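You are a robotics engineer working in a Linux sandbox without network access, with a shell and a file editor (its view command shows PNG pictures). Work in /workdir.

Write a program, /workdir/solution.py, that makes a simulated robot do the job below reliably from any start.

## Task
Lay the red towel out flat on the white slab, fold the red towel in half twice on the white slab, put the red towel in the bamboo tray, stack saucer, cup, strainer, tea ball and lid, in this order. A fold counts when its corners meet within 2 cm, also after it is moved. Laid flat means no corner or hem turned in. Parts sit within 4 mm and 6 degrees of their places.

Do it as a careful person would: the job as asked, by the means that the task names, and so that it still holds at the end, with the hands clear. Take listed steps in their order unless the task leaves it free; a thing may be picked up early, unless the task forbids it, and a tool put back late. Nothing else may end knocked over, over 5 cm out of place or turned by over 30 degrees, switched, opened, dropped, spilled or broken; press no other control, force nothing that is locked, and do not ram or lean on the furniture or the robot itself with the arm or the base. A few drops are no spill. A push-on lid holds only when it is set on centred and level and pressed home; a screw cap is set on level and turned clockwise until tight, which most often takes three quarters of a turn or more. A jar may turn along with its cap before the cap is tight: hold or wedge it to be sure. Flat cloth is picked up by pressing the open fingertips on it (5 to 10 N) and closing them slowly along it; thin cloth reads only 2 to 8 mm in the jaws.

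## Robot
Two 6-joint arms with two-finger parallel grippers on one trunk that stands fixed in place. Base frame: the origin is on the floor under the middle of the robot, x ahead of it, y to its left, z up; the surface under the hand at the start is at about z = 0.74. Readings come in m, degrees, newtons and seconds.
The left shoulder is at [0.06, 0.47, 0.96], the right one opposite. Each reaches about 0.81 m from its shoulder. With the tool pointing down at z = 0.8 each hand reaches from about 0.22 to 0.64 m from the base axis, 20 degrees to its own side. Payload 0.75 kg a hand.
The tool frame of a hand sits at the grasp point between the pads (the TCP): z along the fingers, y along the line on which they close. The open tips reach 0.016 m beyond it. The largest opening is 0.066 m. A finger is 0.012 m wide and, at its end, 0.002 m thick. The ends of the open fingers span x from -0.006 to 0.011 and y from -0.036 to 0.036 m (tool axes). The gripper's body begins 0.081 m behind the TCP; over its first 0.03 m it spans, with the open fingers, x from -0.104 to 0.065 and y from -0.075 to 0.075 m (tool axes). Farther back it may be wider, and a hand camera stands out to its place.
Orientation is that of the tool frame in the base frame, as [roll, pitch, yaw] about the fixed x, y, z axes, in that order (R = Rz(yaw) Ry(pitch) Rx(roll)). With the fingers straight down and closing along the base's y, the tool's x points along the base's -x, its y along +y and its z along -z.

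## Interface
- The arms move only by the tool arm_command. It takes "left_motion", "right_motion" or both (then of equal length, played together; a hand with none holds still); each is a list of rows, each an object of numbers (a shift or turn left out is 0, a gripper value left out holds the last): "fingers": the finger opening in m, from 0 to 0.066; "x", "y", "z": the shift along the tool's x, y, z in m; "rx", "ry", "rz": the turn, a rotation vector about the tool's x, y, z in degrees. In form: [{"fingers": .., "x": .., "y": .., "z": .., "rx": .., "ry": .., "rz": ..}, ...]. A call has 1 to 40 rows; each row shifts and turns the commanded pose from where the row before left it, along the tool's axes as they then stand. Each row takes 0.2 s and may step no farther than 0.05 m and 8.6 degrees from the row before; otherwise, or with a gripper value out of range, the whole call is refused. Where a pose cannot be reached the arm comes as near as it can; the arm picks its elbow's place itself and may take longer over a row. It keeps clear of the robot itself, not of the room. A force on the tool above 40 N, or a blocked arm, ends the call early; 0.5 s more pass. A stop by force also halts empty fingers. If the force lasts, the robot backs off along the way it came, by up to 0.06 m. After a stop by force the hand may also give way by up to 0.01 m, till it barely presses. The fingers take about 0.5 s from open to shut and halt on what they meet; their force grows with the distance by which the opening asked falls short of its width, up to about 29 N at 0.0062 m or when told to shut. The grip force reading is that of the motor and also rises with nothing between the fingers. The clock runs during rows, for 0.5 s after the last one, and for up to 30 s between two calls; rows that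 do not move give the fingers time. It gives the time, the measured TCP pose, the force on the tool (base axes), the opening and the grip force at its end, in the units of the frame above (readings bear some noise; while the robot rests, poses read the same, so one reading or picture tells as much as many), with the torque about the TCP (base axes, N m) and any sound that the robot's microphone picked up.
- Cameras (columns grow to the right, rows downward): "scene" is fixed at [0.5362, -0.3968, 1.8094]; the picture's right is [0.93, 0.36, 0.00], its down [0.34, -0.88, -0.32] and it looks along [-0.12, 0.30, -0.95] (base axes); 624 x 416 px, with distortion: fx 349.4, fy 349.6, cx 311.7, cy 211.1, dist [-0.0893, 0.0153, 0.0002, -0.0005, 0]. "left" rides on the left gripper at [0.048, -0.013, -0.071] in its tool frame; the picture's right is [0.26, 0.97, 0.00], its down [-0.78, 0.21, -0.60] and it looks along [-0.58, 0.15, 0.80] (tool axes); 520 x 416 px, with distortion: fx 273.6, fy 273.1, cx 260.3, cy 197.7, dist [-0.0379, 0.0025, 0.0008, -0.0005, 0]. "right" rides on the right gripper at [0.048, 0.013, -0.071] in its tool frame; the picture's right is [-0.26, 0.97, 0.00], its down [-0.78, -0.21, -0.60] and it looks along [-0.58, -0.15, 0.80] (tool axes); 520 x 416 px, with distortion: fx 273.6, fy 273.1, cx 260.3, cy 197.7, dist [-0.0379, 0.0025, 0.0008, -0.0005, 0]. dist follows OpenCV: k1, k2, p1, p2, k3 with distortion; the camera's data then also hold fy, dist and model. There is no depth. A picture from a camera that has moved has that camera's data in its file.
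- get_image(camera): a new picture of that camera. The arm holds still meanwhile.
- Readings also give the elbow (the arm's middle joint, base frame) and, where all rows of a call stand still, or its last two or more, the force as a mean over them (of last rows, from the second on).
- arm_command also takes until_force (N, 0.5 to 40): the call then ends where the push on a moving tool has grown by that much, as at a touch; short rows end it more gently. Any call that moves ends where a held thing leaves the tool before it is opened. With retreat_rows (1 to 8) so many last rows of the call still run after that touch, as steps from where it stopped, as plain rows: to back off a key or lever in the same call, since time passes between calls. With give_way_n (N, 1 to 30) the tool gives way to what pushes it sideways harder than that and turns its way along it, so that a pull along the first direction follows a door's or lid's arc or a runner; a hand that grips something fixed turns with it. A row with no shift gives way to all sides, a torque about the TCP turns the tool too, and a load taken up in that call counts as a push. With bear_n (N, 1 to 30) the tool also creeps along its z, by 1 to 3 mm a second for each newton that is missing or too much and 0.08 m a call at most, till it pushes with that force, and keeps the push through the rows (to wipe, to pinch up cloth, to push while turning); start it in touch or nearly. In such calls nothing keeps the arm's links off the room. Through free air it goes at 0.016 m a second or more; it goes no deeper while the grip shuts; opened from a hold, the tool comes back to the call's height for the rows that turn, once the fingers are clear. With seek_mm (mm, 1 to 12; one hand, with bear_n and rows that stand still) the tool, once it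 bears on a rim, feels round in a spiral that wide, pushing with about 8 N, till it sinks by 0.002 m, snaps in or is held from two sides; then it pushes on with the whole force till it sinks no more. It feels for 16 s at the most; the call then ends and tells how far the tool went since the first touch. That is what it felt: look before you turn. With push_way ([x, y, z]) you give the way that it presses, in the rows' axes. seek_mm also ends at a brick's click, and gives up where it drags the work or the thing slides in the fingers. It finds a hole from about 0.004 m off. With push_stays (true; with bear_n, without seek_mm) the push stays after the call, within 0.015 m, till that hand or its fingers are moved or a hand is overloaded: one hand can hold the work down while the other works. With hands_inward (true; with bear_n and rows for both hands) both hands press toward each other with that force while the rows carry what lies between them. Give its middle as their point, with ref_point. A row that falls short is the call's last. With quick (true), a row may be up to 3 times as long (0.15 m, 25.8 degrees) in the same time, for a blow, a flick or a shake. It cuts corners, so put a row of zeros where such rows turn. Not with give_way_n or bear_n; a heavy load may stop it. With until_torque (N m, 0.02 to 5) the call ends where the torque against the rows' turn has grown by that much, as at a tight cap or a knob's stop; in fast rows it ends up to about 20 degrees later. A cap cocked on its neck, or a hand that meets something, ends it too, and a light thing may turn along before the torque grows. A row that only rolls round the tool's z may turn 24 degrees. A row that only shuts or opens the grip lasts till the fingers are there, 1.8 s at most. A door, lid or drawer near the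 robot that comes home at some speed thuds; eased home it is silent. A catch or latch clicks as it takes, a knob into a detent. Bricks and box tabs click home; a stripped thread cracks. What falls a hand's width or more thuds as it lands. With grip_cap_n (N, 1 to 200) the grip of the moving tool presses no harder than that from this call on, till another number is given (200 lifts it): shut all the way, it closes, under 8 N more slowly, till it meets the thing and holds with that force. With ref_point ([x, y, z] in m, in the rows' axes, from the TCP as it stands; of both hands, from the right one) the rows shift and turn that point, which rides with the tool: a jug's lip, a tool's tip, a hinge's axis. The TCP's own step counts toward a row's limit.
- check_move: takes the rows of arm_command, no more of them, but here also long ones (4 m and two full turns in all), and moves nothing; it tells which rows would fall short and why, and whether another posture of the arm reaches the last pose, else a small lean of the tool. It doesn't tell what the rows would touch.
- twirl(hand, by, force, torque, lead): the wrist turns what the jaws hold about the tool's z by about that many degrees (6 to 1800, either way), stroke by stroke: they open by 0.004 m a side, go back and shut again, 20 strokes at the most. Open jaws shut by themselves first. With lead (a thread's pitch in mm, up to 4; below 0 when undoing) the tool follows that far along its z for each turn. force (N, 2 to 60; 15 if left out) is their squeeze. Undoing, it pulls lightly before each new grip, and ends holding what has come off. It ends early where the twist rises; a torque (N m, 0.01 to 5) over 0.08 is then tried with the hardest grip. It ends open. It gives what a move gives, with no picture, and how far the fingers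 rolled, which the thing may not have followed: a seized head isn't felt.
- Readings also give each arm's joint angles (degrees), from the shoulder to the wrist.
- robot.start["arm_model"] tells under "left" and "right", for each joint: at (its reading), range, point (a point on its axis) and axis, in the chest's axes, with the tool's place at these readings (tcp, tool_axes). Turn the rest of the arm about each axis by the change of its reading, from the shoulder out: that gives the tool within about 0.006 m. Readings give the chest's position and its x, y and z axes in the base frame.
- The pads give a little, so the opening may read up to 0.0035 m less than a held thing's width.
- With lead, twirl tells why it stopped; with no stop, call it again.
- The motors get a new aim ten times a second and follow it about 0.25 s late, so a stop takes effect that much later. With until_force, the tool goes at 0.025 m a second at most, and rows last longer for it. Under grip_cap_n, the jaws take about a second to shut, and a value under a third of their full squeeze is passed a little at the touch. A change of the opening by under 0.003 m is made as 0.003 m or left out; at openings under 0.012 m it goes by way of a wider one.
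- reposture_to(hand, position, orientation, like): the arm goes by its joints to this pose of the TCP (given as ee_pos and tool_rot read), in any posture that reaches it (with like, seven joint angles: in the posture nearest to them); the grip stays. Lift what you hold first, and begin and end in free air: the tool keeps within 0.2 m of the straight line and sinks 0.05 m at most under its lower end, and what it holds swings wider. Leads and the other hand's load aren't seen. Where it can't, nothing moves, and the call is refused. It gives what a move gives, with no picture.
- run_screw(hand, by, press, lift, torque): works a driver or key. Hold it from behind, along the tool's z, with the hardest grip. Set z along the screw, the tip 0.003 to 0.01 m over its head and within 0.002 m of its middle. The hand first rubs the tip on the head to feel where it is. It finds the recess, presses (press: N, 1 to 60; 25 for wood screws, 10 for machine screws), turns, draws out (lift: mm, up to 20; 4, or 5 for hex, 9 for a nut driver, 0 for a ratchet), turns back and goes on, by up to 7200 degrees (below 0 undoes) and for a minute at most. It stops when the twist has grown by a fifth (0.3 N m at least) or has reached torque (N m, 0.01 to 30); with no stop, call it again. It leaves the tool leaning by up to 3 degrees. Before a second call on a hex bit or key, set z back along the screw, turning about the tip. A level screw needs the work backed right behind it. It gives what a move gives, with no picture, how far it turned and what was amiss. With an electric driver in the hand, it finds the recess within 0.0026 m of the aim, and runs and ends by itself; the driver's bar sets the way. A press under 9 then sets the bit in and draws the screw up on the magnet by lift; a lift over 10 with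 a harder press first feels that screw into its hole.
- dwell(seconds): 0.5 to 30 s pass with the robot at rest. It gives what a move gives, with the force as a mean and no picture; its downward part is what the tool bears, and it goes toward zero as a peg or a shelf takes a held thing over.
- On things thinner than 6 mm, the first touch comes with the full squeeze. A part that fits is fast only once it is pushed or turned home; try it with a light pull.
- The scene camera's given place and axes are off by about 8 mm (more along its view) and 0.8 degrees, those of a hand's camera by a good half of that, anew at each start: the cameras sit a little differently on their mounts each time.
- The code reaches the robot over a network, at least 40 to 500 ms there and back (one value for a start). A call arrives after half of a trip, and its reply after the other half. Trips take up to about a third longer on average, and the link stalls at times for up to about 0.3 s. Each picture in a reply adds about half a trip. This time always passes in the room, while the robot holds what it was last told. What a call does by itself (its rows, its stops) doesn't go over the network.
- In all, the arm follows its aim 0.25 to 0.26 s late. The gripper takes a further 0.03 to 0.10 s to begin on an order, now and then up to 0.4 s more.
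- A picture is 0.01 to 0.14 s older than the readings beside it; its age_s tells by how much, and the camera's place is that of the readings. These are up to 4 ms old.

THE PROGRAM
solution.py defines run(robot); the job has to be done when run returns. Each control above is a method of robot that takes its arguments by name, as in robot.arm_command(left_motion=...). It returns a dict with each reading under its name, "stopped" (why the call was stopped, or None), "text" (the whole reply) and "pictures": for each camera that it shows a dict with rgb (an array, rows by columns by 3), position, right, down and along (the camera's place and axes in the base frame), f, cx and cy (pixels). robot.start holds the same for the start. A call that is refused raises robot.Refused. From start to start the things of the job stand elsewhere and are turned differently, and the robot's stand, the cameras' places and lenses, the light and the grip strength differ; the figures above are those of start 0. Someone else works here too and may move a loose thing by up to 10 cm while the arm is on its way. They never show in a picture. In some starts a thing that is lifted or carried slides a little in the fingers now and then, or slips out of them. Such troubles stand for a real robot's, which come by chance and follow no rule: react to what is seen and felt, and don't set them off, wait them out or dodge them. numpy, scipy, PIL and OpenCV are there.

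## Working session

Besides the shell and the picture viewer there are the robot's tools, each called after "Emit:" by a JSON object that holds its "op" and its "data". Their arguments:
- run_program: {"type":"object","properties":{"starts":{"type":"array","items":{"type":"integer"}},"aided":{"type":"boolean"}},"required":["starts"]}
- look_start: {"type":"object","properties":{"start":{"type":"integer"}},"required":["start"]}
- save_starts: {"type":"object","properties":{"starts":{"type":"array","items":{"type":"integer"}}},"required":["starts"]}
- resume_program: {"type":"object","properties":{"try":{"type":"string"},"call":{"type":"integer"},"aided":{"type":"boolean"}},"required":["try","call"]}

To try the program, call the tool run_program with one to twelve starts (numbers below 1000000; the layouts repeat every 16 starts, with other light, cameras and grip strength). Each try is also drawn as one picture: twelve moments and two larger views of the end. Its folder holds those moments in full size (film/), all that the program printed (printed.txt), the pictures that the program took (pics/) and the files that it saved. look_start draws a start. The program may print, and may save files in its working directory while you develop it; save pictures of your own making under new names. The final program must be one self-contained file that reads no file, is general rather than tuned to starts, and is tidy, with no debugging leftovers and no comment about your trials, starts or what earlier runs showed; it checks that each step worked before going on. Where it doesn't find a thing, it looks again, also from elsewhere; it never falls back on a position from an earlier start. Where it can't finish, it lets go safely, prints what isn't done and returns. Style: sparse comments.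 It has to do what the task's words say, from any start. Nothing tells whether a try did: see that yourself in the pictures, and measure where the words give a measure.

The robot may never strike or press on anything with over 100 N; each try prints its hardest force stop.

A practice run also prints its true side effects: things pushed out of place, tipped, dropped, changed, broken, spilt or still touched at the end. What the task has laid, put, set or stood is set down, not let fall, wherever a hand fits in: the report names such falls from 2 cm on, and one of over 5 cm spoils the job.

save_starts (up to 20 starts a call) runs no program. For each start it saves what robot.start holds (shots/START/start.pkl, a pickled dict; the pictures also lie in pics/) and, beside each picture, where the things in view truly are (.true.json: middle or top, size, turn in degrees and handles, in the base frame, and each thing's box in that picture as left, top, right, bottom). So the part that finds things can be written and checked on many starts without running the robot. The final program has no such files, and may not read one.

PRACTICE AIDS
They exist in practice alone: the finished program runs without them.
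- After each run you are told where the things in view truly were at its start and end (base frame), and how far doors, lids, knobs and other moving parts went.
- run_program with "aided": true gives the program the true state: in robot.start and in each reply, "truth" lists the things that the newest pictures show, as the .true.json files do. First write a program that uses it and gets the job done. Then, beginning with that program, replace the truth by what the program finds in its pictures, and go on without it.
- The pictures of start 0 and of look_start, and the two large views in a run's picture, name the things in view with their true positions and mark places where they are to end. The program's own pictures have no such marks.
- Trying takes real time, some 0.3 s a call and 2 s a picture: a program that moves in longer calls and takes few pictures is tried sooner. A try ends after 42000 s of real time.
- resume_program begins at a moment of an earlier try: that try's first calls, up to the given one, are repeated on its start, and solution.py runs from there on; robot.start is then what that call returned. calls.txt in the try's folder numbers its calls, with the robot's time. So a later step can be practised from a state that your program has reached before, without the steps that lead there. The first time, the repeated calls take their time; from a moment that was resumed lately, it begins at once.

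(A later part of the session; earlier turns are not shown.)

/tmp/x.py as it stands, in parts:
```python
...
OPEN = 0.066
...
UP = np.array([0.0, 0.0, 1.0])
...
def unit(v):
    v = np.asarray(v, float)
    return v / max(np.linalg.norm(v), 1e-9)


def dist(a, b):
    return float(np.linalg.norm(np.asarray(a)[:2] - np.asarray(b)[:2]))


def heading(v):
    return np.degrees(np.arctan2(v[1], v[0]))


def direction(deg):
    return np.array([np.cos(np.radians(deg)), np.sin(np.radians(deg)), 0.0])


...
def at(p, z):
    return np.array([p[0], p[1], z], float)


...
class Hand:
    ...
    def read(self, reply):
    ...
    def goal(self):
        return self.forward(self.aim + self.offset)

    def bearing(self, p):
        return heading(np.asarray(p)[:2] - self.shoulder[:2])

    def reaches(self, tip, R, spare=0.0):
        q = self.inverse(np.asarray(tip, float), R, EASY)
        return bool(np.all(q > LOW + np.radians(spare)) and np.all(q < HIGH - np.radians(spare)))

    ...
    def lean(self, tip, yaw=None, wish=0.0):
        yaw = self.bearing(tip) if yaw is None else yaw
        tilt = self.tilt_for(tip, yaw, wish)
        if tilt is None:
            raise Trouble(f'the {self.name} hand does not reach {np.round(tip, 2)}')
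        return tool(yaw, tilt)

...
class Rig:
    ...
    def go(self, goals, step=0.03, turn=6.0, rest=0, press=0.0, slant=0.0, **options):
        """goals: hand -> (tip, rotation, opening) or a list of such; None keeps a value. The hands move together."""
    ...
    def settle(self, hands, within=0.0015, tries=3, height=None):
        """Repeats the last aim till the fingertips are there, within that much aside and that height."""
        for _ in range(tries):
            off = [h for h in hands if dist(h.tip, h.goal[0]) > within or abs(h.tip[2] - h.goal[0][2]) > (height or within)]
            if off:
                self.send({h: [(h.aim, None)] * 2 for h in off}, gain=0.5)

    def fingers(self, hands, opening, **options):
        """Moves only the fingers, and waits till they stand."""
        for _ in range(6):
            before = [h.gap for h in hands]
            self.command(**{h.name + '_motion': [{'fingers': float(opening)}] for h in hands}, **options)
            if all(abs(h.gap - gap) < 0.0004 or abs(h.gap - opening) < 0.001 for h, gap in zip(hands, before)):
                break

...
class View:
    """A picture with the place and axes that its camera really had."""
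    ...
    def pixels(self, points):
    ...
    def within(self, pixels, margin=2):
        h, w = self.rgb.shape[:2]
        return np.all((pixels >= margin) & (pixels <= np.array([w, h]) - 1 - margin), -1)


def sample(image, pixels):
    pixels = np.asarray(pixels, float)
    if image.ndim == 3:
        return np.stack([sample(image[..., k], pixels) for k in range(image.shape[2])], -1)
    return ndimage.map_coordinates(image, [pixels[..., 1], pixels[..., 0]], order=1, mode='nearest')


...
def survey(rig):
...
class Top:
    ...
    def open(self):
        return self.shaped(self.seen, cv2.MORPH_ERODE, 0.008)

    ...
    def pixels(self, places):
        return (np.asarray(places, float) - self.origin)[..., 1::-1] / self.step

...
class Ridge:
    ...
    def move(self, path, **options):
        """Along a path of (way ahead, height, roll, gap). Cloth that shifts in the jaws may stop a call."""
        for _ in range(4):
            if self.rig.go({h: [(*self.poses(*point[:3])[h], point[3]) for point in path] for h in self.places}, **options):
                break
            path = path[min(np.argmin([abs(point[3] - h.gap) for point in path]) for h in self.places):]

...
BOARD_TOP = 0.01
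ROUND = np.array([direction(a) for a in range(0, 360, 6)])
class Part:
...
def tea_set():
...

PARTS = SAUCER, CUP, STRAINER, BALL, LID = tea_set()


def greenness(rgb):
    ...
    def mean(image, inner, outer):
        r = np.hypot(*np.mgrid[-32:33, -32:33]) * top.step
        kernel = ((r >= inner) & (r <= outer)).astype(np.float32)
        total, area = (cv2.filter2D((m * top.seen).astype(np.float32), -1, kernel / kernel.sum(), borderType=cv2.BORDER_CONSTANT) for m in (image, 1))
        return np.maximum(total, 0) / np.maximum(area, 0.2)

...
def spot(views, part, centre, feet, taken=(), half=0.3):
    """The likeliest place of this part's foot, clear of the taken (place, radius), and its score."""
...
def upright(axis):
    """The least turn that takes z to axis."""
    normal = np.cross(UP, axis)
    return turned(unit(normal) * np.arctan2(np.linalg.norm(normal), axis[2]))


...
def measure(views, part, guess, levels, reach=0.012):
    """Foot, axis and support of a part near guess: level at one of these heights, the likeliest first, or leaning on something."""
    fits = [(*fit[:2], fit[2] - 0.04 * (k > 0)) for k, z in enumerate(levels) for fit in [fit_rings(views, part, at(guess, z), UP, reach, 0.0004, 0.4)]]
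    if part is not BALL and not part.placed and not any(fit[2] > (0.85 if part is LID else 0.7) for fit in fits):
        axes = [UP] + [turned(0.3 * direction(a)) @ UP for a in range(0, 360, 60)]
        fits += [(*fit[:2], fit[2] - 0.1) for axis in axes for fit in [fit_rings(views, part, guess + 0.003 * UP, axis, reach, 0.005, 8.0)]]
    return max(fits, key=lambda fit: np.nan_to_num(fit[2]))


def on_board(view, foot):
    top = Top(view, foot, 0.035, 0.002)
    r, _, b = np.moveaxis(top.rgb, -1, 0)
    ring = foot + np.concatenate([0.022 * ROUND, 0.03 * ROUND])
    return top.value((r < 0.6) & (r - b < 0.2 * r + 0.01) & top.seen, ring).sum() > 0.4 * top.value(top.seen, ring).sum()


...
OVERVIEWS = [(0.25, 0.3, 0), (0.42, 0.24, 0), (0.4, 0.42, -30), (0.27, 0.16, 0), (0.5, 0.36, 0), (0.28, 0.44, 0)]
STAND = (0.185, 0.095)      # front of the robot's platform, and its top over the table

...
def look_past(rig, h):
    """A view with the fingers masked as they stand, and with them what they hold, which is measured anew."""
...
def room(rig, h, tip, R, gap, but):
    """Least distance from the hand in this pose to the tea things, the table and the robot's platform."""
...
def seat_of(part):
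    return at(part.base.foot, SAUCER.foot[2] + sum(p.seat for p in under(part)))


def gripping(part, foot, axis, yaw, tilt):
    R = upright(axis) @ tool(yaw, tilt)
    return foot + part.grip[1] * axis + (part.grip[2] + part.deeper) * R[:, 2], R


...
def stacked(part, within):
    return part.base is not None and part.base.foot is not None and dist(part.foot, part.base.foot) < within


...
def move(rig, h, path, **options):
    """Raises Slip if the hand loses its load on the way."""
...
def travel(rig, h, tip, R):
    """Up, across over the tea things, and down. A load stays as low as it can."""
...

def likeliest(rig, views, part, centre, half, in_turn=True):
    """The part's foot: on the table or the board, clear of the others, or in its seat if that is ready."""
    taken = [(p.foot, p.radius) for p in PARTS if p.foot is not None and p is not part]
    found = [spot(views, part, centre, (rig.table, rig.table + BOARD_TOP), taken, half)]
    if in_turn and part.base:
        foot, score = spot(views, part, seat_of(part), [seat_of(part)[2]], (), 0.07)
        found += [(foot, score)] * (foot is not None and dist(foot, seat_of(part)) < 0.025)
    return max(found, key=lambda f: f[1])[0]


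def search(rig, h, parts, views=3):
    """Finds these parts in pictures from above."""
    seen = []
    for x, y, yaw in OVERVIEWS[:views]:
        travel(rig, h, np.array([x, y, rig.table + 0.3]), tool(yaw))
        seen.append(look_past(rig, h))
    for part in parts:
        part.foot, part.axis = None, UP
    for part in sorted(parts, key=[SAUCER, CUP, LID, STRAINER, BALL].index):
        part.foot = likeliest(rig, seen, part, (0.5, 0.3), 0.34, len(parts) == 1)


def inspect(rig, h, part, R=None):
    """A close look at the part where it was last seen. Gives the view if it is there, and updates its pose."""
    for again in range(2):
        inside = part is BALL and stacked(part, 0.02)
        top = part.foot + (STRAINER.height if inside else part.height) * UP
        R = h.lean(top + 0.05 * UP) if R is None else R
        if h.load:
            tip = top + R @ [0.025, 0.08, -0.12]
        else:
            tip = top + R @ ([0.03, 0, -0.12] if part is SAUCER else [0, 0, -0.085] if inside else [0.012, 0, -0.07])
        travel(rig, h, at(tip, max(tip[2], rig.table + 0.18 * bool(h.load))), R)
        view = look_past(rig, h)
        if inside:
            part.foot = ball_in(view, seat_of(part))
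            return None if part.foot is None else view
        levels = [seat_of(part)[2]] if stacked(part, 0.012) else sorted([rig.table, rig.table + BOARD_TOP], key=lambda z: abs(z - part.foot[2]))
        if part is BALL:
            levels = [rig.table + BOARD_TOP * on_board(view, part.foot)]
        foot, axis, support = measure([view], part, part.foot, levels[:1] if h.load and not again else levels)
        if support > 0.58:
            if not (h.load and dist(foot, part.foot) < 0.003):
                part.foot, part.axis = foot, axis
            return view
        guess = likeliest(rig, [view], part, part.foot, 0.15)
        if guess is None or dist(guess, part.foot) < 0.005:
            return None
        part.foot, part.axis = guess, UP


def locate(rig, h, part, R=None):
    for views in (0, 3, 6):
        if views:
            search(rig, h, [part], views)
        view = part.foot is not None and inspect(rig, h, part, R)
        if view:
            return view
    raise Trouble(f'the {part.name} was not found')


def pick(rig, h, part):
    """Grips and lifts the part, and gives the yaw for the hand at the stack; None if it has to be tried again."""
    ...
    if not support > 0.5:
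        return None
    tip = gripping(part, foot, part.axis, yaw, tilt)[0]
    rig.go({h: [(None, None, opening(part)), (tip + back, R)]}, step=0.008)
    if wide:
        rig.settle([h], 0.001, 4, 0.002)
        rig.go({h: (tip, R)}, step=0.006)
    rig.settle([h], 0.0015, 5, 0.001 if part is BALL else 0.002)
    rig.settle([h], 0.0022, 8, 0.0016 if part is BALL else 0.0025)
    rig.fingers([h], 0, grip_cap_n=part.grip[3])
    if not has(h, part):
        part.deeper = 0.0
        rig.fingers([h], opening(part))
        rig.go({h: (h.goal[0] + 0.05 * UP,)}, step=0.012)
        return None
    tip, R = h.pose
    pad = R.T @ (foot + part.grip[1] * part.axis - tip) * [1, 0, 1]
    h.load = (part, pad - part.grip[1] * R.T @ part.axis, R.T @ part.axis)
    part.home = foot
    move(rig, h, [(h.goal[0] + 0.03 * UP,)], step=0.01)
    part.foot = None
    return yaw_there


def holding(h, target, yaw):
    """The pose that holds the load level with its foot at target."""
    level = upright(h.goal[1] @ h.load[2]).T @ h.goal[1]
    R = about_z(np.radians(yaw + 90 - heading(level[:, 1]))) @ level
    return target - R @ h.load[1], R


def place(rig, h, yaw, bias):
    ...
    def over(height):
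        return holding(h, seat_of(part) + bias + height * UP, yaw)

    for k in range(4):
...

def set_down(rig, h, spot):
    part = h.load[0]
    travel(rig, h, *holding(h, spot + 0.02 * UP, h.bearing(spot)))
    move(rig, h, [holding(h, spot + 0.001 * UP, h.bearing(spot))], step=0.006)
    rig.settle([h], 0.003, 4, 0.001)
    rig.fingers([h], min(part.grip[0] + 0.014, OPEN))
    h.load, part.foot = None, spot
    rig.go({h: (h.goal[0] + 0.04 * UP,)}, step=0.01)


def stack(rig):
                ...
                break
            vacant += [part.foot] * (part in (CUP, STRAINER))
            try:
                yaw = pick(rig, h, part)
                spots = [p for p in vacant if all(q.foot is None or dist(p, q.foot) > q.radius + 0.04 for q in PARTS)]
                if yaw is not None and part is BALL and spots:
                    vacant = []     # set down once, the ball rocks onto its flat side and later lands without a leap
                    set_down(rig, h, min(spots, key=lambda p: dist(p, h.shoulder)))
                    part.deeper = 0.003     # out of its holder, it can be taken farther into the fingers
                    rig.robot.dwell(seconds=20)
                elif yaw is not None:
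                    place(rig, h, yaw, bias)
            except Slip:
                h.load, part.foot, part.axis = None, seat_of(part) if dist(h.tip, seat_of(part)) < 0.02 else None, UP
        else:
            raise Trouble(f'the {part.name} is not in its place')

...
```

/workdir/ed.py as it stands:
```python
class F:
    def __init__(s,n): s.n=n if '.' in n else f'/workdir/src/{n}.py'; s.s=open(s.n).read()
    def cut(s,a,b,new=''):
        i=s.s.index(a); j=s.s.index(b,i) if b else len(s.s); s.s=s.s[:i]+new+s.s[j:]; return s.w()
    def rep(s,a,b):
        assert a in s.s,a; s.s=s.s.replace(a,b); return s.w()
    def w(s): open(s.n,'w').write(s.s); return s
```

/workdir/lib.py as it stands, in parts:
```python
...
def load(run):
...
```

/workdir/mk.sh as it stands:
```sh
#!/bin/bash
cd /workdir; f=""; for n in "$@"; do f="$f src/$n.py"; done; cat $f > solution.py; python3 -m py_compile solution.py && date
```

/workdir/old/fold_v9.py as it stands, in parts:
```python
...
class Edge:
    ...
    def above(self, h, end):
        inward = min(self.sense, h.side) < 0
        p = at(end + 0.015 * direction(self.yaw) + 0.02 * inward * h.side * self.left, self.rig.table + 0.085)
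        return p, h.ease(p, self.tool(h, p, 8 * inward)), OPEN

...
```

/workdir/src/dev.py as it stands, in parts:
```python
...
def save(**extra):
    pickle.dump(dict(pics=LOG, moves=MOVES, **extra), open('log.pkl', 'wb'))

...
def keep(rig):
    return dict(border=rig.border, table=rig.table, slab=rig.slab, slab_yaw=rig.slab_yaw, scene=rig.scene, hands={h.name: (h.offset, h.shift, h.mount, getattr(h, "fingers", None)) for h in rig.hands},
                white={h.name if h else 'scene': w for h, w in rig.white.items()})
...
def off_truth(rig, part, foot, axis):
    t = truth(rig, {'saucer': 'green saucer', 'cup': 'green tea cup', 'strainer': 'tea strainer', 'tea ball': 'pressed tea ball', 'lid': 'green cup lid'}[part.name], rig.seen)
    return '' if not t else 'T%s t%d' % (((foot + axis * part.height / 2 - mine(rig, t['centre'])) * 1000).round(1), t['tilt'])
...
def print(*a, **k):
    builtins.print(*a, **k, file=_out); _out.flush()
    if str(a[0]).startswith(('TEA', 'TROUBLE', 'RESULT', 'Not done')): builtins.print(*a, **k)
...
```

```bash
cd /workdir && python3 - <<'E'
from ed import *
F('parts').rep("if part is not BALL and not part.placed and not any", "if part not in (SAUCER, BALL) and not part.placed and not any")
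F('parts').rep('''def on_board(view, foot):''', '''def lying(part, yaw):
    """The axis of a part on its side, and the way to its foot from the spot under its middle."""
    slope = np.arctan((part.radius - BODIES[part][0]) / part.height)
    axis = np.cos(slope) * direction(yaw) + np.sin(slope) * UP
    return axis, BODIES[part][0] * np.cos(slope) * UP - at(axis, 0) * part.height / 2


def contour_of(part, axis, toward):
    """Points on the edges that show from this side, taken from the foot, and the ways across these edges."""
    low, high = BODIES[part]
    side, rounds = unit(np.cross(axis, toward)), ROUND[::3] @ upright(axis).T
    edges = [(r * out + z * axis, np.cross(axis, out)) for r, z, facing in ((low, 0, -axis), (part.radius, part.height, axis))
             for out in rounds if out @ toward > -0.3 or facing @ toward > 0]
    edges += [(s * (low + (high - low) * t) * side + t * part.height * axis, axis) for s in (-1, 1) for t in np.linspace(0.1, 0.9, 9)]
    return np.array([(p, unit(np.cross(along, toward))) for p, along in edges]).swapaxes(0, 1)


def fit_lying(views, part, guess):
    """Foot and axis of a part that lies on its side near guess, and how well its contour falls on edges."""
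    def support(images, spots, yaw, step):
        axis, shift = lying(part, yaw)
        total, count = 0, 1
        for view, image in zip(views, images):
            points, across = contour_of(part, axis, unit(view.p - spots.mean(0) - part.radius * UP))
            a, b = (view.pixels(spots[:, None] + shift + points + s * step * across) for s in (-1, 1))
            shown = view.within(a) & view.within(b) & (np.minimum(sample(view.clear, a), sample(view.clear, b)) > 0)
            strength = np.sqrt(np.minimum(np.linalg.norm(sample(image, a) - sample(image, b), axis=-1) / 0.5, 1))
            total, count = total + np.where(shown, strength, 0.4).sum(1), count + len(points)
        return total / count

    yaw = 0.0
    for step, steps, turn, turns in ((0.003, 9, 10.0, 18), (0.0012, 4, 3.0, 5)):
        images = [np.log(cv2.GaussianBlur(v.rgb.astype(np.float32), (0, 0), 700 * step) / v.white + 0.1) for v in views]
        spots = guess + step * np.array([(x, y, 0) for x in range(-steps, steps + 1) for y in range(-steps, steps + 1)])
        yaws = yaw + turn * np.arange(-turns, turns)
        scores = np.array([support(images, spots, a, step) for a in yaws])
        i, j = np.unravel_index(scores.argmax(), scores.shape)
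        yaw, guess = yaws[i], spots[j]
    axis, shift = lying(part, yaw)
    return guess + shift, axis, float(scores.max())


def on_board(view, foot):''')
F('parts').rep('''LID = tea_set()
''','''LID = tea_set()
BODIES = {CUP: (0.0287, 0.031), STRAINER: (0.0212, 0.024)}      # radius at the foot and under the rim, of parts that can tip over
''')
T=F('tea')
F('tea').rep('''        if support > 0.58:
            if not (h.load and dist(foot, part.foot) < 0.003):
''','''        unmoved = h.load and dist(foot, part.foot) < 0.003
        if support > (0.45 if unmoved or part is CUP and stacked(part, 0.012) else 0.58):
            if not unmoved:
''')
F('tea').rep('''        part.foot = likeliest(rig, seen, part, (0.5, 0.3), 0.34, len(parts) == 1)
''','''        part.foot = likeliest(rig, seen, part, *TEA_AREA, len(parts) == 1)
    return seen
''')
F('tea').rep('''    """Finds these parts in pictures from above."""''','''    """Finds these parts in pictures from above, and gives the pictures."""''')
F('tea').rep('''STAND = (0.185''','''TEA_AREA = ((0.5, 0.3), 0.34)
STAND = (0.185''')
F('tea').rep('''    taken = [(p.foot, p.radius) for p in PARTS if p.foot is not None and p is not part]
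    found = [spot(views, part, centre, (rig.table, rig.table + BOARD_TOP), taken, half)]
''','''    found = [spot(views, part, centre, (rig.table, rig.table + BOARD_TOP), others(part), half)]
''')
F('tea').rep('''def likeliest(''','''def others(part):
    return [(p.foot, p.radius) for p in PARTS if p.foot is not None and p is not part]


def likeliest(''')
F('tea').rep('''        if views:
            search(rig, h, [part], views)
        view = part.foot is not None and inspect(rig, h, part, R)
        if view:
''','''        seen = views and search(rig, h, [part], views)
        view = part.foot is not None and inspect(rig, h, part, R)
        if seen and not view and part in BODIES and not part.placed:
            view = stand_up(rig, h, part, seen) and inspect(rig, h, part)
        if view:
''')
F('tea').rep("for views in (0, 3, 6):","for views in (0, 3, 6, 3, 6):")
F('tea').rep('''    rig.settle([h], 0.0022, 8, 0.0016 if part is BALL else 0.0025)
    e = h.tip - tip #D
    rig.fingers([h], 0, grip_cap_n=part.grip[3])
    print('   at grip', (e * 1000).round(1), 'tilt', tilt, 'gap', h.gap, rig.last[h.name + '_grip_force']) #D
''','''    rig.settle([h], 0.0022, 8, 0.0016 if part is BALL else 0.0025)
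    return yaw_there if lift(rig, h, part, foot) else None


def lift(rig, h, part, foot):
    """Closes the fingers and, if they have the part, lifts it."""
    e = h.tip - h.goal[0] #D
    rig.fingers([h], 0, grip_cap_n=part.grip[3])
    print('   at grip', (e * 1000).round(1), 'gap', h.gap, rig.last[h.name + '_grip_force']) #D
''')
F('tea').rep('''        rig.go({h: (h.goal[0] + 0.05 * UP,)}, step=0.012)
        return None
''','''        rig.go({h: (h.goal[0] + 0.05 * UP,)}, step=0.012)
        return False
''')
F('tea').rep('''    part.foot = None
    return yaw_there
''','''    part.foot = None
    return True
''')
F('tea').rep('''def set_down(rig, h, spot):
    part = h.load[0]
    travel(rig, h, *holding(h, spot + 0.02 * UP, h.bearing(spot)))
    move(rig, h, [holding(h, spot + 0.001 * UP, h.bearing(spot))], step=0.006)
''','''def set_down(rig, h, place, off=0):
    part = h.load[0]
    travel(rig, h, *holding(h, place + 0.02 * UP, h.bearing(place) + off))
    move(rig, h, [holding(h, place + 0.001 * UP, h.bearing(place) + off)], step=0.006)
'''.replace('place','site'))
F('tea').rep('''    h.load, part.foot = None, spot
    rig.go({h: (h.goal[0] + 0.04 * UP,)}, step=0.01)
''','''    h.load, part.foot, part.axis = None, site, UP
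    rig.go({h: (h.goal[0] + 0.04 * UP,)}, step=0.01)


def see_lying(rig, h, part, guess):
    """Foot, axis and support of a part on its side near guess, from two close looks."""
    views = []
    for off in (-40, 40):
        R = h.lean(guess + 0.15 * UP, h.bearing(guess) + off)
        travel(rig, h, at(guess + R @ [0.03, 0, -0.12], rig.table + 0.17), R)
        views.append(look_past(rig, h))
    return max((fit_lying(views, part, at(guess, z)) for z in (rig.table, rig.table + BOARD_TOP)), key=lambda fit: fit[2])


def stand_up(rig, h, part, overviews):
    """If the part lies on its side, takes it by its rim and stands it on the slab."""
    like = LID if part is CUP else part
    guess = spot(overviews, like, TEA_AREA[0], [rig.table + 0.04 - like.rings[0, 1]], others(part), TEA_AREA[1])[0]
    if guess is None:
        return False
    foot, axis, support = see_lying(rig, h, part, at(guess, rig.table))
    print('   lying', guess, foot, heading(axis), round(support, 2), off_truth(rig, part, foot, axis)) #D
    site, plans = np.array([0.36, rig.slab[1] + 0.12, rig.table]), []
    for tilt in (-60, -50, -40, -30, 30, 40, 50, 60):
        yaw = heading(axis) + 180 * (tilt < 0)
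        turn = (yaw - h.bearing(foot) + 180) % 360 - 180
        for off in range(-90, 91, 30):
            poses = [gripping(part, foot, axis, yaw, tilt), gripping(part, site, UP, h.bearing(site) + off, tilt)]
            if abs(turn - off) < 90 and all(h.reaches(tip + z * UP, R, 2) for tip, R in poses for z in (0, 0.06)):
                free = min(room(rig, h, *pose, OPEN, [part]) for pose in poses)
                plans.append((min(free, 0.012) - 2e-5 * abs(turn - off) - 1e-4 * abs(abs(tilt) - 50), yaw, tilt, off))
    print('   plan', max(plans, default=None)) #D
    if support < 0.65 or max(plans, default=[-1])[0] < -0.004:
        return False
    _, yaw, tilt, off = max(plans)
    part.foot, part.axis = foot, axis
    tip, R = gripping(part, foot, axis, yaw, tilt)
    travel(rig, h, tip + 0.05 * UP, R)
    rig.settle([h], 0.0015, 3, 0.003)
    rig.go({h: (tip, R)}, step=0.006)
    rig.settle([h], 0.002, 5)
    try:
        if lift(rig, h, part, foot):
            set_down(rig, h, site, off)
            return True
    except Slip:
        h.load = None
    return False
''')
F('tea').rep("part.deeper = 0.003 ", "part.deeper = 0.002 ")
F('tea').rep('''        return holding(h, seat_of(part) + bias + height * UP, yaw)
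''','''        drift = 0.001 * direction(yaw + 90) * (part is BALL)
        return holding(h, seat_of(part) + bias - drift + height * UP, yaw)
''')
E
grep -n "def lift\|def others\|def lying\|def contour_of\|[ (]lift(\|lying\b\|others\b" src/{base,cam,calib,cloth,towel,ridge,flat,tray,fold}.py | cut -c1-140; grep -n "^def off_truth" -A6 src/dev.py | cut -c1-220
cat > src/e67.py <<'E'

_o = overview
def overview(rig, height=0.001, hand=None):
    t = _o(rig, height, hand)
    if hand is not rig.left: t.seen[:] = False
    return t
def topple(rig, h, part, rng):
    locate(rig, h, part); home = part.foot
    if pick(rig, h, part) is None: return
    site = np.array([0.36, rig.slab[1] + 0.12, rig.table])
    set_down(rig, h, site); locate(rig, h, part)
    tip, R = gripping(part, part.foot, UP, h.bearing(site) + 60, 55)
    travel(rig, h, tip + 0.05 * UP, R); rig.settle([h], 0.001, 4, 0.002); rig.go({h: (tip, R)}, step=0.008); rig.settle([h], 0.002, 4)
    if not lift(rig, h, part, part.foot): return
    to = home if home[0] < 0.6 and rng.random() < 0.7 else site + [0, 0.03, 0]
    yaw = h.bearing(to) + rng.uniform(-160, 160)
    p = to + 0.028 * UP + 0.02 * direction(yaw)
    travel(rig, h, at(p, rig.table + 0.17), h.lean(at(p, rig.table + 0.17)))
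    R = h.lean(p, yaw, -20)
    travel(rig, h, p + 0.03 * UP, R); rig.go({h: (p, R)}, step=0.008)
    rig.fingers([h], OPEN); h.load = None; rig.go({h: (p + 0.06 * UP,)}, step=0.01); rig.robot.dwell(seconds=3)
def run(robot):
    dog = threading.Timer(min(500, 1e6 * float(open('/workdir/dog.txt').read())), lambda: (save(start=robot.start, start0=rig.start0, state=keep(rig)), os._exit(3))); dog.daemon = True; dog.start()
    rig = Rig(robot); rig.start0 = robot.start; h = rig.left
    rng = np.random.default_rng(int(abs(robot.start['pictures']['scene']['position'][0]) * 1e4))
    try:
        survey(rig); search(rig, h, PARTS); locate(rig, h, SAUCER)
        for part in (STRAINER, CUP)[::rng.choice([-1, 1])][:1]:
            topple(rig, h, part, rng); print('TOPPLED', part.name, rig.last['clock'])
            part.foot = None
            locate(rig, h, part); print('RESULT', part.name, part.foot, off_truth(rig, part, part.foot, part.axis), rig.last['clock'])
    except (Trouble, Slip) as e: print('TROUBLE', repr(e))
    finally: save(start=robot.start, start0=rig.start0, state=keep(rig))
E
python3 final.py /tmp/x.py; ./mk.sh base cam calib cloth dev towel ridge flat tray fold parts tea e67
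cat > w9.py <<'E'
import pickle,numpy as np,time,sys
exec(''.join(open(f'src/{n}.py').read() for n in 'base cam calib cloth towel ridge flat tray fold parts tea'.split()))
S=pickle.load(open('runs/%s/log.pkl'%sys.argv[1],'rb')); part=globals()[sys.argv[2]]; name={CUP:'green tea cup',STRAINER:'tea strainer'}[part]
def mk(d):
    v=View(dict(d['pic'],rgb=cv2.imdecode(d['pic']['rgb'],1))); v.p,v.R=d['p'],d['R']; v.white=S['state']['white']['left']; v.clear=np.ones(v.rgb.shape[:2],np.uint8); return v
L=[(k,d,t) for k,d in enumerate(S['pics']) for t in d['truth'] or [] if t['name']==name and t.get('tilt',0)>60 and 'p' in d]
print([(k,d['tag']) for k,d,t in L],L[-1][2])
ov=[mk(d) for k,d,t in L if d['tag']=='search'][:3]; tb=S['state']['table']
like=LID if part is CUP else part
oth=[(np.array(t['centre']),t['size'][0]/2) for d in S['pics'] for t in d['truth'] or [] if t['name'] in ('green saucer','green cup lid')]
g,s=spot(ov,like,TEA_AREA[0],[tb+0.04-like.rings[0,1]],oth[-4:],TEA_AREA[1]); print(g,s)
for z in (tb,tb+.01):
    t0=time.time(); f,a,s=fit_lying(ov[1:],part,at(g,z)); print(f+a*part.height/2,heading(a),s,time.time()-t0)
    print('  false',[round(fit_lying(ov[1:],part,at(g+d,z))[2],2) for d in ([-.07,0.03,0],[0,-.09,0])])
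E
python3 w9.py 194_start212 STRAINER; python3 w9.py 173_start84 CUP
```

```text
102:def off_truth(rig, part, foot, axis):
103-    t = truth(rig, {'saucer': 'green saucer', 'cup': 'green tea cup', 'strainer': 'tea strainer', 'tea ball': 'pressed tea ball', 'lid': 'green cup lid'}[part.name], rig.seen)
104-    return '' if not t else 'T%s t%d' % (((foot + axis * part.height / 2 - mine(rig, t['centre'])) * 1000).round(1), t['tilt'])
105-def tea_report(rig):
106-    T = {t['name']: t for d in LOG for t in d['truth'] or []}
107-    c = [np.array(T[n]['centre']) for n in ('green saucer', 'green tea cup', 'tea strainer', 'pressed tea ball', 'green cup lid')]
108-    print('TEA', [('%.1f' % (dist(c[a], c[b]) * 1000), '%.0f' % ((c[a][2] - c[b][2]) * 1000)) for a, b in ((1, 0), (2, 1), (3, 2), (4, 2))], rig.last['clock'])
2236 lines; longest 168 ; prints: ["print(f'Not done: {what} ({reason}).')"]
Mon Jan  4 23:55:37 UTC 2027
[(35, 'search'), (36, 'search'), (37, 'search'), (38, 'inspect'), (39, 'search'), (40, 'search'), (41, 'search'), (42, 'search'), (43, 'search'), (44, 'search'), (45, 'inspect'), (46, 'inspect')] {'name': 'tea strainer', 'centre': [0.451, 0.346, 0.776], 'size': [0.063, 0.063, 0.043], 'yaw': -100.0, 'tilt': 76, 'foot_top_z': [0.736, 0.816]}
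[0.45       0.354      0.73700412] 0.42575743794441223
[0.4512     0.351      0.76559402] 37.0 0.6427937150001526 0.6181209087371826
  false [0.37, 0.46]
[0.4488     0.3486     0.77559402] 37.0 0.7373298406600952 0.6712689399719238
  false [0.38, 0.49]
[(156, 'inspect'), (157, 'inspect'), (158, 'search'), (159, 'search'), (160, 'search'), (161, 'inspect'), (162, 'inspect'), (163, 'search'), (164, 'search'), (165, 'search'), (166, 'search'), (167, 'search'), (168, 'search'), (169, 'inspect'), (170, 'inspect'), (171, 'search'), (172, 'search'), (173, 'search'), (174, 'inspect'), (175, 'inspect'), (176, 'inspect'), (177, 'search'), (178, 'search'), (179, 'search'), (180, 'inspect'), (181, 'inspect'), (182, 'search'), (183, 'search'), (184, 'search'), (185, 'search'), (186, 'search'), (187, 'search'), (188, 'inspect'), (189, 'inspect'), (190, 'search'), (191, 'search'), (192, 'search'), (193, 'inspect'), (194, 'inspect'), (195, 'inspect'), (196, 'search'), (197, 'search'), (198, 'search'), (199, 'inspect'), (200, 'inspect'), (201, 'search'), (202, 'search'), (203, 'search'), (204, 'search'), (205, 'search'), (206, 'search'), (207, 'inspect'), (208, 'inspect'), (209, 'end')] {'name': 'green tea cup', 'centre': [0.409, 0.401, 0.78], 'size': [0.062, 0.062, 0.066], 'yaw': -70.0, 'tilt': 88, 'foot_top_z': [0.74, 0.82]}
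[0.43       0.408      0.77107625] 0.5466569066047668
[0.409      0.4008     0.77090814] 19.999999999999996 0.587972104549408 0.6568200588226318
  false [0.43, 0.5]
[0.4078     0.4008     0.78090814] 19.999999999999996 0.6466638445854187 0.6567528247833252
  false [0.43, 0.53]
```

```bash
cd /workdir && python3 - <<'E'
from ed import *
F('tea').rep("if support < 0.65 or","if support < 0.58 or")
E
./mk.sh base cam calib cloth dev towel ridge flat tray fold parts tea e67
```

```text
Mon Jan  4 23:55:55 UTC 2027
```

Emit:
{"op": "run_program", "data": {"starts": [208,209,210,211,212,213,216,221], "aided": true}}

```text
start 208: the program ran to its end; ended at 143 s after 87 calls; force stops 0; side effects: none; picture: runs/199_start208/film.png
truly, at the start (base frame, m): red towel middle [0.526, 0.111, 0.76], its own corners [[0.582, 0.207, 0.742], [0.473, 0.121, 0.741], [0.503, -0.007, 0.741], [0.597, 0.148, 0.744]], 25% lying open; white slab top [0.448, -0.02, 0.74], turned -90.0 degrees; towel tray top [0.465, -0.36, 0.746], turned -104.0 degrees; green saucer middle [0.318, 0.258, 0.757], turned -25.0 degrees; green tea cup middle [0.421, 0.372, 0.783], turned -90.0 degrees; tea strainer middle [0.634, 0.316, 0.761], turned 72.0 degrees; pressed tea ball middle [0.535, 0.277, 0.762], turned -91.0 degrees; green cup lid middle [0.309, 0.372, 0.766], turned 86.0 degrees; tea board middle [0.423, 0.325, 0.747], turned -90.0 degrees; bamboo tray middle [0.465, -0.36, 0.751], turned -104.0 degrees
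truly, at the end (base frame, m): red towel middle [0.526, 0.111, 0.76], its own corners [[0.582, 0.207, 0.742], [0.473, 0.121, 0.741], [0.503, -0.007, 0.741], [0.597, 0.148, 0.744]], 25% lying open; white slab top [0.448, -0.02, 0.74], turned -90.0 degrees; towel tray top [0.465, -0.36, 0.746], turned -104.0 degrees; green saucer middle [0.318, 0.258, 0.757], turned -25.0 degrees; green tea cup middle [0.357, 0.1, 0.773], turned 174.0 degrees; tea strainer middle [0.634, 0.316, 0.761], turned 72.0 degrees; pressed tea ball middle [0.535, 0.277, 0.762], turned -91.0 degrees; green cup lid middle [0.309, 0.372, 0.766], turned 86.0 degrees; tea board middle [0.423, 0.325, 0.747], turned -90.0 degrees; bamboo tray middle [0.465, -0.36, 0.751], turned -104.0 degrees
RESULT cup [0.3617 0.0994 0.7388] T[-0.4 -0.8 -0. ] t0 142.9

start 209: the program ran to its end; ended at 145 s after 94 calls; force stops 0; side effects: none; picture: runs/199_start209/film.png
truly, at the start (base frame, m): red towel middle [0.51, 0.071, 0.762], its own corners [[0.546, 0.179, 0.742], [0.462, 0.062, 0.741], [0.536, -0.044, 0.741], [0.604, 0.168, 0.741]], 24% lying open; white slab top [0.448, -0.02, 0.74], turned -90.0 degrees; towel tray top [0.408, -0.34, 0.746], turned -89.0 degrees; green saucer middle [0.306, 0.364, 0.757], turned -4.0 degrees; green tea cup middle [0.402, 0.37, 0.783], turned -92.0 degrees; tea strainer middle [0.427, 0.254, 0.771], turned -108.0 degrees; pressed tea ball middle [0.512, 0.27, 0.762], turned -94.0 degrees; green cup lid middle [0.548, 0.386, 0.766], turned 112.0 degrees; tea board middle [0.402, 0.323, 0.747], turned -92.0 degrees; bamboo tray middle [0.408, -0.34, 0.751], turned -89.0 degrees
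truly, at the end (base frame, m): red towel middle [0.51, 0.071, 0.762], its own corners [[0.546, 0.179, 0.742], [0.462, 0.062, 0.741], [0.536, -0.044, 0.741], [0.604, 0.168, 0.741]], 24% lying open; white slab top [0.448, -0.02, 0.74], turned -90.0 degrees; towel tray top [0.408, -0.34, 0.746], turned -89.0 degrees; green saucer middle [0.306, 0.364, 0.757], turned -4.0 degrees; green tea cup middle [0.369, 0.102, 0.773], turned 139.0 degrees; tea strainer middle [0.427, 0.254, 0.771], turned -108.0 degrees; pressed tea ball middle [0.512, 0.27, 0.762], turned -94.0 degrees; green cup lid middle [0.548, 0.386, 0.766], turned 112.0 degrees; tea board middle [0.402, 0.323, 0.747], turned -92.0 degrees; bamboo tray middle [0.408, -0.34, 0.751], turned -89.0 degrees
RESULT cup [0.3618 0.1079 0.7377] T[ 0.6 -1.1  0.4] t0 144.6

start 210: the program ran to its end; ended at 287 s after 136 calls; force stops 0; side effects: none; picture: runs/199_start210/film.png
truly, at the start (base frame, m): red towel middle [0.595, 0.174, 0.762], its own corners [[0.614, 0.284, 0.742], [0.545, 0.157, 0.741], [0.584, 0.044, 0.741], [0.68, 0.236, 0.741]], 23% lying open; white slab top [0.448, 0.03, 0.74], turned -90.0 degrees; towel tray top [0.466, -0.365, 0.746], turned -78.0 degrees; green saucer middle [0.314, 0.348, 0.757], turned -168.0 degrees; green tea cup middle [0.676, 0.348, 0.773], turned 108.0 degrees; tea strainer middle [0.435, 0.305, 0.771], turned 163.0 degrees; pressed tea ball middle [0.535, 0.327, 0.762], turned -91.0 degrees; green cup lid middle [0.483, 0.446, 0.766], turned 3.0 degrees; tea board middle [0.423, 0.375, 0.747], turned -90.0 degrees; bamboo tray middle [0.466, -0.365, 0.751], turned -78.0 degrees
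truly, at the end (base frame, m): red towel middle [0.595, 0.174, 0.762], its own corners [[0.614, 0.284, 0.742], [0.545, 0.157, 0.741], [0.584, 0.044, 0.741], [0.68, 0.236, 0.741]], 23% lying open; white slab top [0.448, 0.03, 0.74], turned -90.0 degrees; towel tray top [0.466, -0.365, 0.746], turned -78.0 degrees; green saucer middle [0.317, 0.353, 0.757], turned -166.0 degrees; green tea cup middle [0.676, 0.348, 0.773], turned 108.0 degrees; tea strainer middle [0.331, 0.247, 0.766], turned -4.0 degrees; pressed tea ball middle [0.535, 0.327, 0.762], turned -91.0 degrees; green cup lid middle [0.483, 0.446, 0.766], turned 3.0 degrees; tea board middle [0.423, 0.375, 0.747], turned -90.0 degrees; bamboo tray middle [0.466, -0.365, 0.751], turned -78.0 degrees
TROUBLE Trouble('the strainer was not found')

start 211: the program ran to its end; ended at 166 s after 100 calls; force stops 0; side effects: none; picture: runs/199_start211/film.png
truly, at the start (base frame, m): red towel middle [0.507, 0.098, 0.762], its own corners [[0.529, 0.206, 0.741], [0.463, 0.086, 0.741], [0.537, -0.018, 0.741], [0.594, 0.16, 0.741]], 22% lying open; white slab top [0.448, -0.02, 0.74], turned -90.0 degrees; towel tray top [0.44, -0.411, 0.746], turned -95.0 degrees; green saucer middle [0.344, 0.3, 0.757], turned -163.0 degrees; green tea cup middle [0.472, 0.353, 0.783], turned -87.0 degrees; tea strainer middle [0.499, 0.272, 0.771], turned 15.0 degrees; pressed tea ball middle [0.591, 0.264, 0.762], turned -89.0 degrees; green cup lid middle [0.711, 0.282, 0.756], turned -15.0 degrees; tea board middle [0.476, 0.307, 0.747], turned -87.0 degrees; bamboo tray middle [0.44, -0.411, 0.751], turned -95.0 degrees
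truly, at the end (base frame, m): red towel middle [0.507, 0.098, 0.762], its own corners [[0.529, 0.206, 0.741], [0.463, 0.086, 0.741], [0.537, -0.018, 0.741], [0.594, 0.16, 0.741]], 22% lying open; white slab top [0.448, -0.02, 0.74], turned -90.0 degrees; towel tray top [0.44, -0.411, 0.746], turned -95.0 degrees; green saucer middle [0.344, 0.3, 0.757], turned -163.0 degrees; green tea cup middle [0.557, 0.327, 0.783], turned -82.0 degrees; tea strainer middle [0.346, 0.124, 0.766], turned 156.0 degrees; pressed tea ball middle [0.591, 0.264, 0.762], turned -89.0 degrees; green cup lid middle [0.711, 0.282, 0.756], turned -15.0 degrees; tea board middle [0.476, 0.307, 0.747], turned -87.0 degrees; bamboo tray middle [0.44, -0.411, 0.751], turned -95.0 degrees
RESULT strainer [0.5644 0.3253 0.7562] T[217.3 200.   11.2] t76 166.2

start 212: the program ran to its end; ended at 156 s after 88 calls; force stops 0; side effects: none; picture: runs/199_start212/film.png
truly, at the start (base frame, m): red towel middle [0.569, 0.129, 0.764], its own corners [[0.626, 0.22, 0.741], [0.52, 0.125, 0.741], [0.514, 0.022, 0.741], [0.688, 0.154, 0.741]], 22% lying open; white slab top [0.448, 0.03, 0.74], turned -90.0 degrees; towel tray top [0.437, -0.258, 0.746], turned -76.0 degrees; green saucer middle [0.302, 0.361, 0.757], turned 94.0 degrees; green tea cup middle [0.408, 0.405, 0.783], turned -88.0 degrees; tea strainer middle [0.439, 0.311, 0.771], turned -88.0 degrees; pressed tea ball middle [0.526, 0.315, 0.762], turned -89.0 degrees; green cup lid middle [0.678, 0.369, 0.756], turned -109.0 degrees; tea board middle [0.412, 0.358, 0.747], turned -88.0 degrees; bamboo tray middle [0.437, -0.258, 0.751], turned -76.0 degrees
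truly, at the end (base frame, m): red towel middle [0.569, 0.129, 0.764], its own corners [[0.626, 0.22, 0.741], [0.52, 0.125, 0.741], [0.514, 0.022, 0.741], [0.688, 0.154, 0.741]], 22% lying open; white slab top [0.448, 0.03, 0.74], turned -90.0 degrees; towel tray top [0.437, -0.258, 0.746], turned -76.0 degrees; green saucer middle [0.302, 0.361, 0.757], turned 94.0 degrees; green tea cup middle [0.366, 0.151, 0.773], turned -92.0 degrees; tea strainer middle [0.439, 0.311, 0.771], turned -88.0 degrees; pressed tea ball middle [0.526, 0.315, 0.762], turned -89.0 degrees; green cup lid middle [0.678, 0.369, 0.756], turned -109.0 degrees; tea board middle [0.412, 0.358, 0.747], turned -88.0 degrees; bamboo tray middle [0.437, -0.258, 0.751], turned -76.0 degrees
RESULT cup [0.3627 0.1522 0.7411] T[-0.1 -1.  -0.3] t0 155.1

start 213: the program ran to its end; ended at 155 s after 84 calls; force stops 0; side effects: none; picture: runs/199_start213/film.png
truly, at the start (base frame, m): red towel middle [0.585, 0.047, 0.761], its own corners [[0.565, 0.156, 0.741], [0.541, 0.019, 0.742], [0.63, -0.052, 0.741], [0.652, 0.103, 0.741]], 20% lying open; white slab top [0.498, -0.02, 0.74], turned -90.0 degrees; towel tray top [0.433, -0.326, 0.746], turned -94.0 degrees; green saucer middle [0.365, 0.244, 0.757], turned 48.0 degrees; green tea cup middle [0.519, 0.365, 0.783], turned -104.0 degrees; tea strainer middle [0.503, 0.241, 0.771], turned 36.0 degrees; pressed tea ball middle [0.596, 0.276, 0.762], turned -91.0 degrees; green cup lid middle [0.645, 0.346, 0.763], turned -104.0 degrees; tea board middle [0.484, 0.323, 0.747], turned -90.0 degrees; bamboo tray middle [0.433, -0.326, 0.751], turned -94.0 degrees
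truly, at the end (base frame, m): red towel middle [0.585, 0.047, 0.761], its own corners [[0.565, 0.156, 0.741], [0.541, 0.019, 0.742], [0.63, -0.052, 0.741], [0.652, 0.103, 0.741]], 20% lying open; white slab top [0.498, -0.02, 0.74], turned -90.0 degrees; towel tray top [0.433, -0.326, 0.746], turned -94.0 degrees; green saucer middle [0.365, 0.244, 0.757], turned 48.0 degrees; green tea cup middle [0.356, 0.103, 0.773], turned -96.0 degrees; tea strainer middle [0.503, 0.241, 0.771], turned 36.0 degrees; pressed tea ball middle [0.596, 0.276, 0.762], turned -91.0 degrees; green cup lid middle [0.645, 0.346, 0.763], turned -104.0 degrees; tea board middle [0.484, 0.323, 0.747], turned -90.0 degrees; bamboo tray middle [0.433, -0.326, 0.751], turned -94.0 degrees
RESULT cup [0.355  0.1026 0.738 ] T[-0.5  0.1 -0.5] t0 154.6

start 216: the program ran to its end; ended at 149 s after 90 calls; force stops 0; side effects: none; picture: runs/199_start216/film.png
truly, at the start (base frame, m): red towel middle [0.578, 0.054, 0.761], its own corners [[0.61, 0.162, 0.741], [0.527, 0.043, 0.741], [0.551, -0.066, 0.741], [0.642, 0.111, 0.741]], 19% lying open; white slab top [0.498, -0.07, 0.74], turned -90.0 degrees; towel tray top [0.456, -0.425, 0.746], turned -86.0 degrees; green saucer middle [0.426, 0.22, 0.757], turned -86.0 degrees; green tea cup middle [0.51, 0.302, 0.783], turned -86.0 degrees; tea strainer middle [0.544, 0.209, 0.771], turned -86.0 degrees; pressed tea ball middle [0.631, 0.216, 0.762], turned -87.0 degrees; green cup lid middle [0.612, 0.305, 0.766], turned -86.0 degrees; tea board middle [0.515, 0.255, 0.747], turned -86.0 degrees; bamboo tray middle [0.456, -0.425, 0.751], turned -86.0 degrees
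truly, at the end (base frame, m): red towel middle [0.578, 0.054, 0.761], its own corners [[0.61, 0.162, 0.741], [0.527, 0.043, 0.741], [0.551, -0.066, 0.741], [0.642, 0.111, 0.741]], 19% lying open; white slab top [0.498, -0.07, 0.74], turned -90.0 degrees; towel tray top [0.456, -0.425, 0.746], turned -86.0 degrees; green saucer middle [0.426, 0.22, 0.757], turned -86.0 degrees; green tea cup middle [0.51, 0.302, 0.783], turned -86.0 degrees; tea strainer middle [0.354, 0.05, 0.761], turned 139.0 degrees; pressed tea ball middle [0.631, 0.216, 0.762], turned -87.0 degrees; green cup lid middle [0.612, 0.305, 0.766], turned -86.0 degrees; tea board middle [0.515, 0.255, 0.747], turned -86.0 degrees; bamboo tray middle [0.456, -0.425, 0.751], turned -86.0 degrees
RESULT strainer [0.3611 0.0482 0.7397] T[-0.5  0.2 -0.3] t0 148.7

start 221: the program ran to its end; ended at 129 s after 79 calls; force stops 0; side effects: none; picture: runs/199_start221/film.png
truly, at the start (base frame, m): red towel middle [0.619, 0.117, 0.763], its own corners [[0.618, 0.231, 0.741], [0.567, 0.093, 0.742], [0.647, 0.005, 0.741], [0.64, 0.204, 0.741]], 22% lying open; white slab top [0.498, 0.03, 0.74], turned -90.0 degrees; towel tray top [0.5, -0.37, 0.746], turned -73.0 degrees; green saucer middle [0.343, 0.299, 0.757], turned 68.0 degrees; green tea cup middle [0.471, 0.422, 0.783], turned -90.0 degrees; tea strainer middle [0.498, 0.327, 0.771], turned -90.0 degrees; pressed tea ball middle [0.585, 0.327, 0.762], turned -91.0 degrees; green cup lid middle [0.692, 0.3, 0.756], turned 114.0 degrees; tea board middle [0.473, 0.375, 0.747], turned -90.0 degrees; bamboo tray middle [0.5, -0.37, 0.751], turned -73.0 degrees
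truly, at the end (base frame, m): red towel middle [0.619, 0.117, 0.763], its own corners [[0.618, 0.231, 0.741], [0.567, 0.093, 0.742], [0.647, 0.005, 0.741], [0.64, 0.204, 0.741]], 22% lying open; white slab top [0.498, 0.03, 0.74], turned -90.0 degrees; towel tray top [0.5, -0.37, 0.746], turned -73.0 degrees; green saucer middle [0.343, 0.299, 0.757], turned 68.0 degrees; green tea cup middle [0.471, 0.422, 0.783], turned -90.0 degrees; tea strainer middle [0.342, 0.183, 0.761], turned -79.0 degrees; pressed tea ball middle [0.585, 0.327, 0.762], turned -91.0 degrees; green cup lid middle [0.692, 0.3, 0.756], turned 114.0 degrees; tea board middle [0.473, 0.375, 0.747], turned -90.0 degrees; bamboo tray middle [0.5, -0.37, 0.751], turned -73.0 degrees
RESULT strainer [0.3496 0.1804 0.7424] T[-0.1 -0.2  0.3] t0 128.4
```

```bash
cd /workdir && cp old/final_v2.py solution.py; for f in runs/199*/mine.txt; do echo == $f; sed -n '/^TOPPLED/,$p' $f | grep -v "spot\|tilt.*support 0.[0-4]" | cut -c1-150 | head -12; done
```

```text
== runs/199_start208/mine.txt
TOPPLED cup 89.9
   lying [0.408  0.364  0.7688] [0.3954 0.3825 0.7775] -53.0 0.65 T[ 0.9 -1.  -0.2] t88
   plan (np.float64(0.011832346601960482), np.float64(-53.0), 50, -30)
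   at grip [1.4 0.1 1.3] gap 0.0592 18.8
RESULT cup [0.3617 0.0994 0.7388] T[-0.4 -0.8 -0. ] t0 142.9
== runs/199_start209/mine.txt
TOPPLED cup 86.3
   lying [0.362  0.152  0.7673] [0.3602 0.1613 0.766 ] -73.0 0.72 T[ 1.7 -1.2 -0.2] t88
   plan (np.float64(0.01094437215916342), np.float64(-73.0), 60, -30)
   at grip [ 1.  -1.6  0. ] gap 0.0597 21.0
RESULT cup [0.3618 0.1079 0.7377] T[ 0.6 -1.1  0.4] t0 144.6
== runs/199_start210/mine.txt
TOPPLED strainer 106.9
   lying [0.306  0.266  0.7348] [0.2958 0.2773 0.7585] -27.0 0.65 T[ 4.   5.1 -0.4] t77
   plan (np.float64(0.006489253324323134), np.float64(-27.0), 50, 30)
   at grip [-0.9 -0.2  1.1] gap 0.0437 10.5
   lying [0.314  0.268  0.7348] [0.3337 0.2467 0.7585] 133.0 0.62 T[ 7.  -3.7 -0.4] t76
   plan (np.float64(-0.014062827589438855), np.float64(133.0), 30, 90)
   lying [0.32   0.268  0.7348] [0.3323 0.2471 0.7585] 124.0 0.62 T[ 8.2 -1.3 -0.4] t76
   plan (np.float64(-0.0020224050744141364), np.float64(304.0), -40, -30)
   at grip [ 1.3 -0.1  1. ] gap 0.0 14.0
   lying [0.33   0.248  0.7348] [0.3506 0.237  0.7685] 154.0 0.61 T[1.5 0.6 9.6] t78
   plan (np.float64(-0.034545629887496106), np.float64(154.0), 30, -90)
TROUBLE Trouble('the strainer was not found')
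== runs/199_start211/mine.txt
TOPPLED strainer 88.2
   lying [0.342  0.136  0.7375] [0.3406 0.1512 0.7611] -64.0 0.47 T[ 2.2  7.5 -0.4] t76
   plan (np.float64(0.01170751365342027), np.float64(-64.0), 50, -30)
   lying [0.342  0.134  0.7375] [0.3406 0.1486 0.7611] -64.0 0.46 T[ 2.2  4.9 -0.4] t76
   plan (np.float64(0.011702897933963025), np.float64(-64.0), 50, -30)
   see strainer [0.5644 0.3253 0.7562] tilt 2 support 0.68 T[217.3 200.   11.2] t76
RESULT strainer [0.5644 0.3253 0.7562] T[217.3 200.   11.2] t76 166.2
== runs/199_start212/mine.txt
TOPPLED cup 97.5
   lying [0.406  0.404  0.7714] [0.4043 0.3819 0.78  ] 87.0 0.64 T[ 0.4  0.4 -0.2] t90
   plan (np.float64(0.011772811243746118), np.float64(267.0), -50, -90)
   at grip [ 0.3 -1.8 -1. ] gap 0.0592 18.6
RESULT cup [0.3627 0.1522 0.7411] T[-0.1 -1.  -0.3] t0 155.1
== runs/199_start213/mine.txt
TOPPLED cup 97.9
   lying [0.52   0.358  0.7684] [0.5287 0.3408 0.7771] 113.0 0.68 T[ 0.6  0.6 -0.2] t88
   plan (np.float64(0.011831345337769054), np.float64(293.0), -50, -60)
   at grip [-0.1 -0.4  0.2] gap 0.0602 19.2
RESULT cup [0.355  0.1026 0.738 ] T[-0.5  0.1 -0.5] t0 154.6
== runs/199_start216/mine.txt
TOPPLED strainer 95.3
   lying [0.54   0.196  0.7374] [0.5446 0.2198 0.7711] -96.00000000000001 0.8 T[ 0.7  1.1 -0.4] t76
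   plan (np.float64(0.010825778254791692), np.float64(-96.00000000000001), 60, -60)
   at grip [ 0.6 -0.4  1.3] gap 0.0605 9.9
RESULT strainer [0.3611 0.0482 0.7397] T[-0.5  0.2 -0.3] t0 148.7
== runs/199_start221/mine.txt
TOPPLED strainer 79.7
   lying [0.35   0.18   0.7396] [0.3511 0.1561 0.7732] 93.0 0.52 T[ 0.2 -3.6 14.6] t0
   plan (np.float64(0.010996856320271732), np.float64(93.0), 50, 90)
RESULT strainer [0.3496 0.1804 0.7424] T[-0.1 -0.2  0.3] t0 128.4
```

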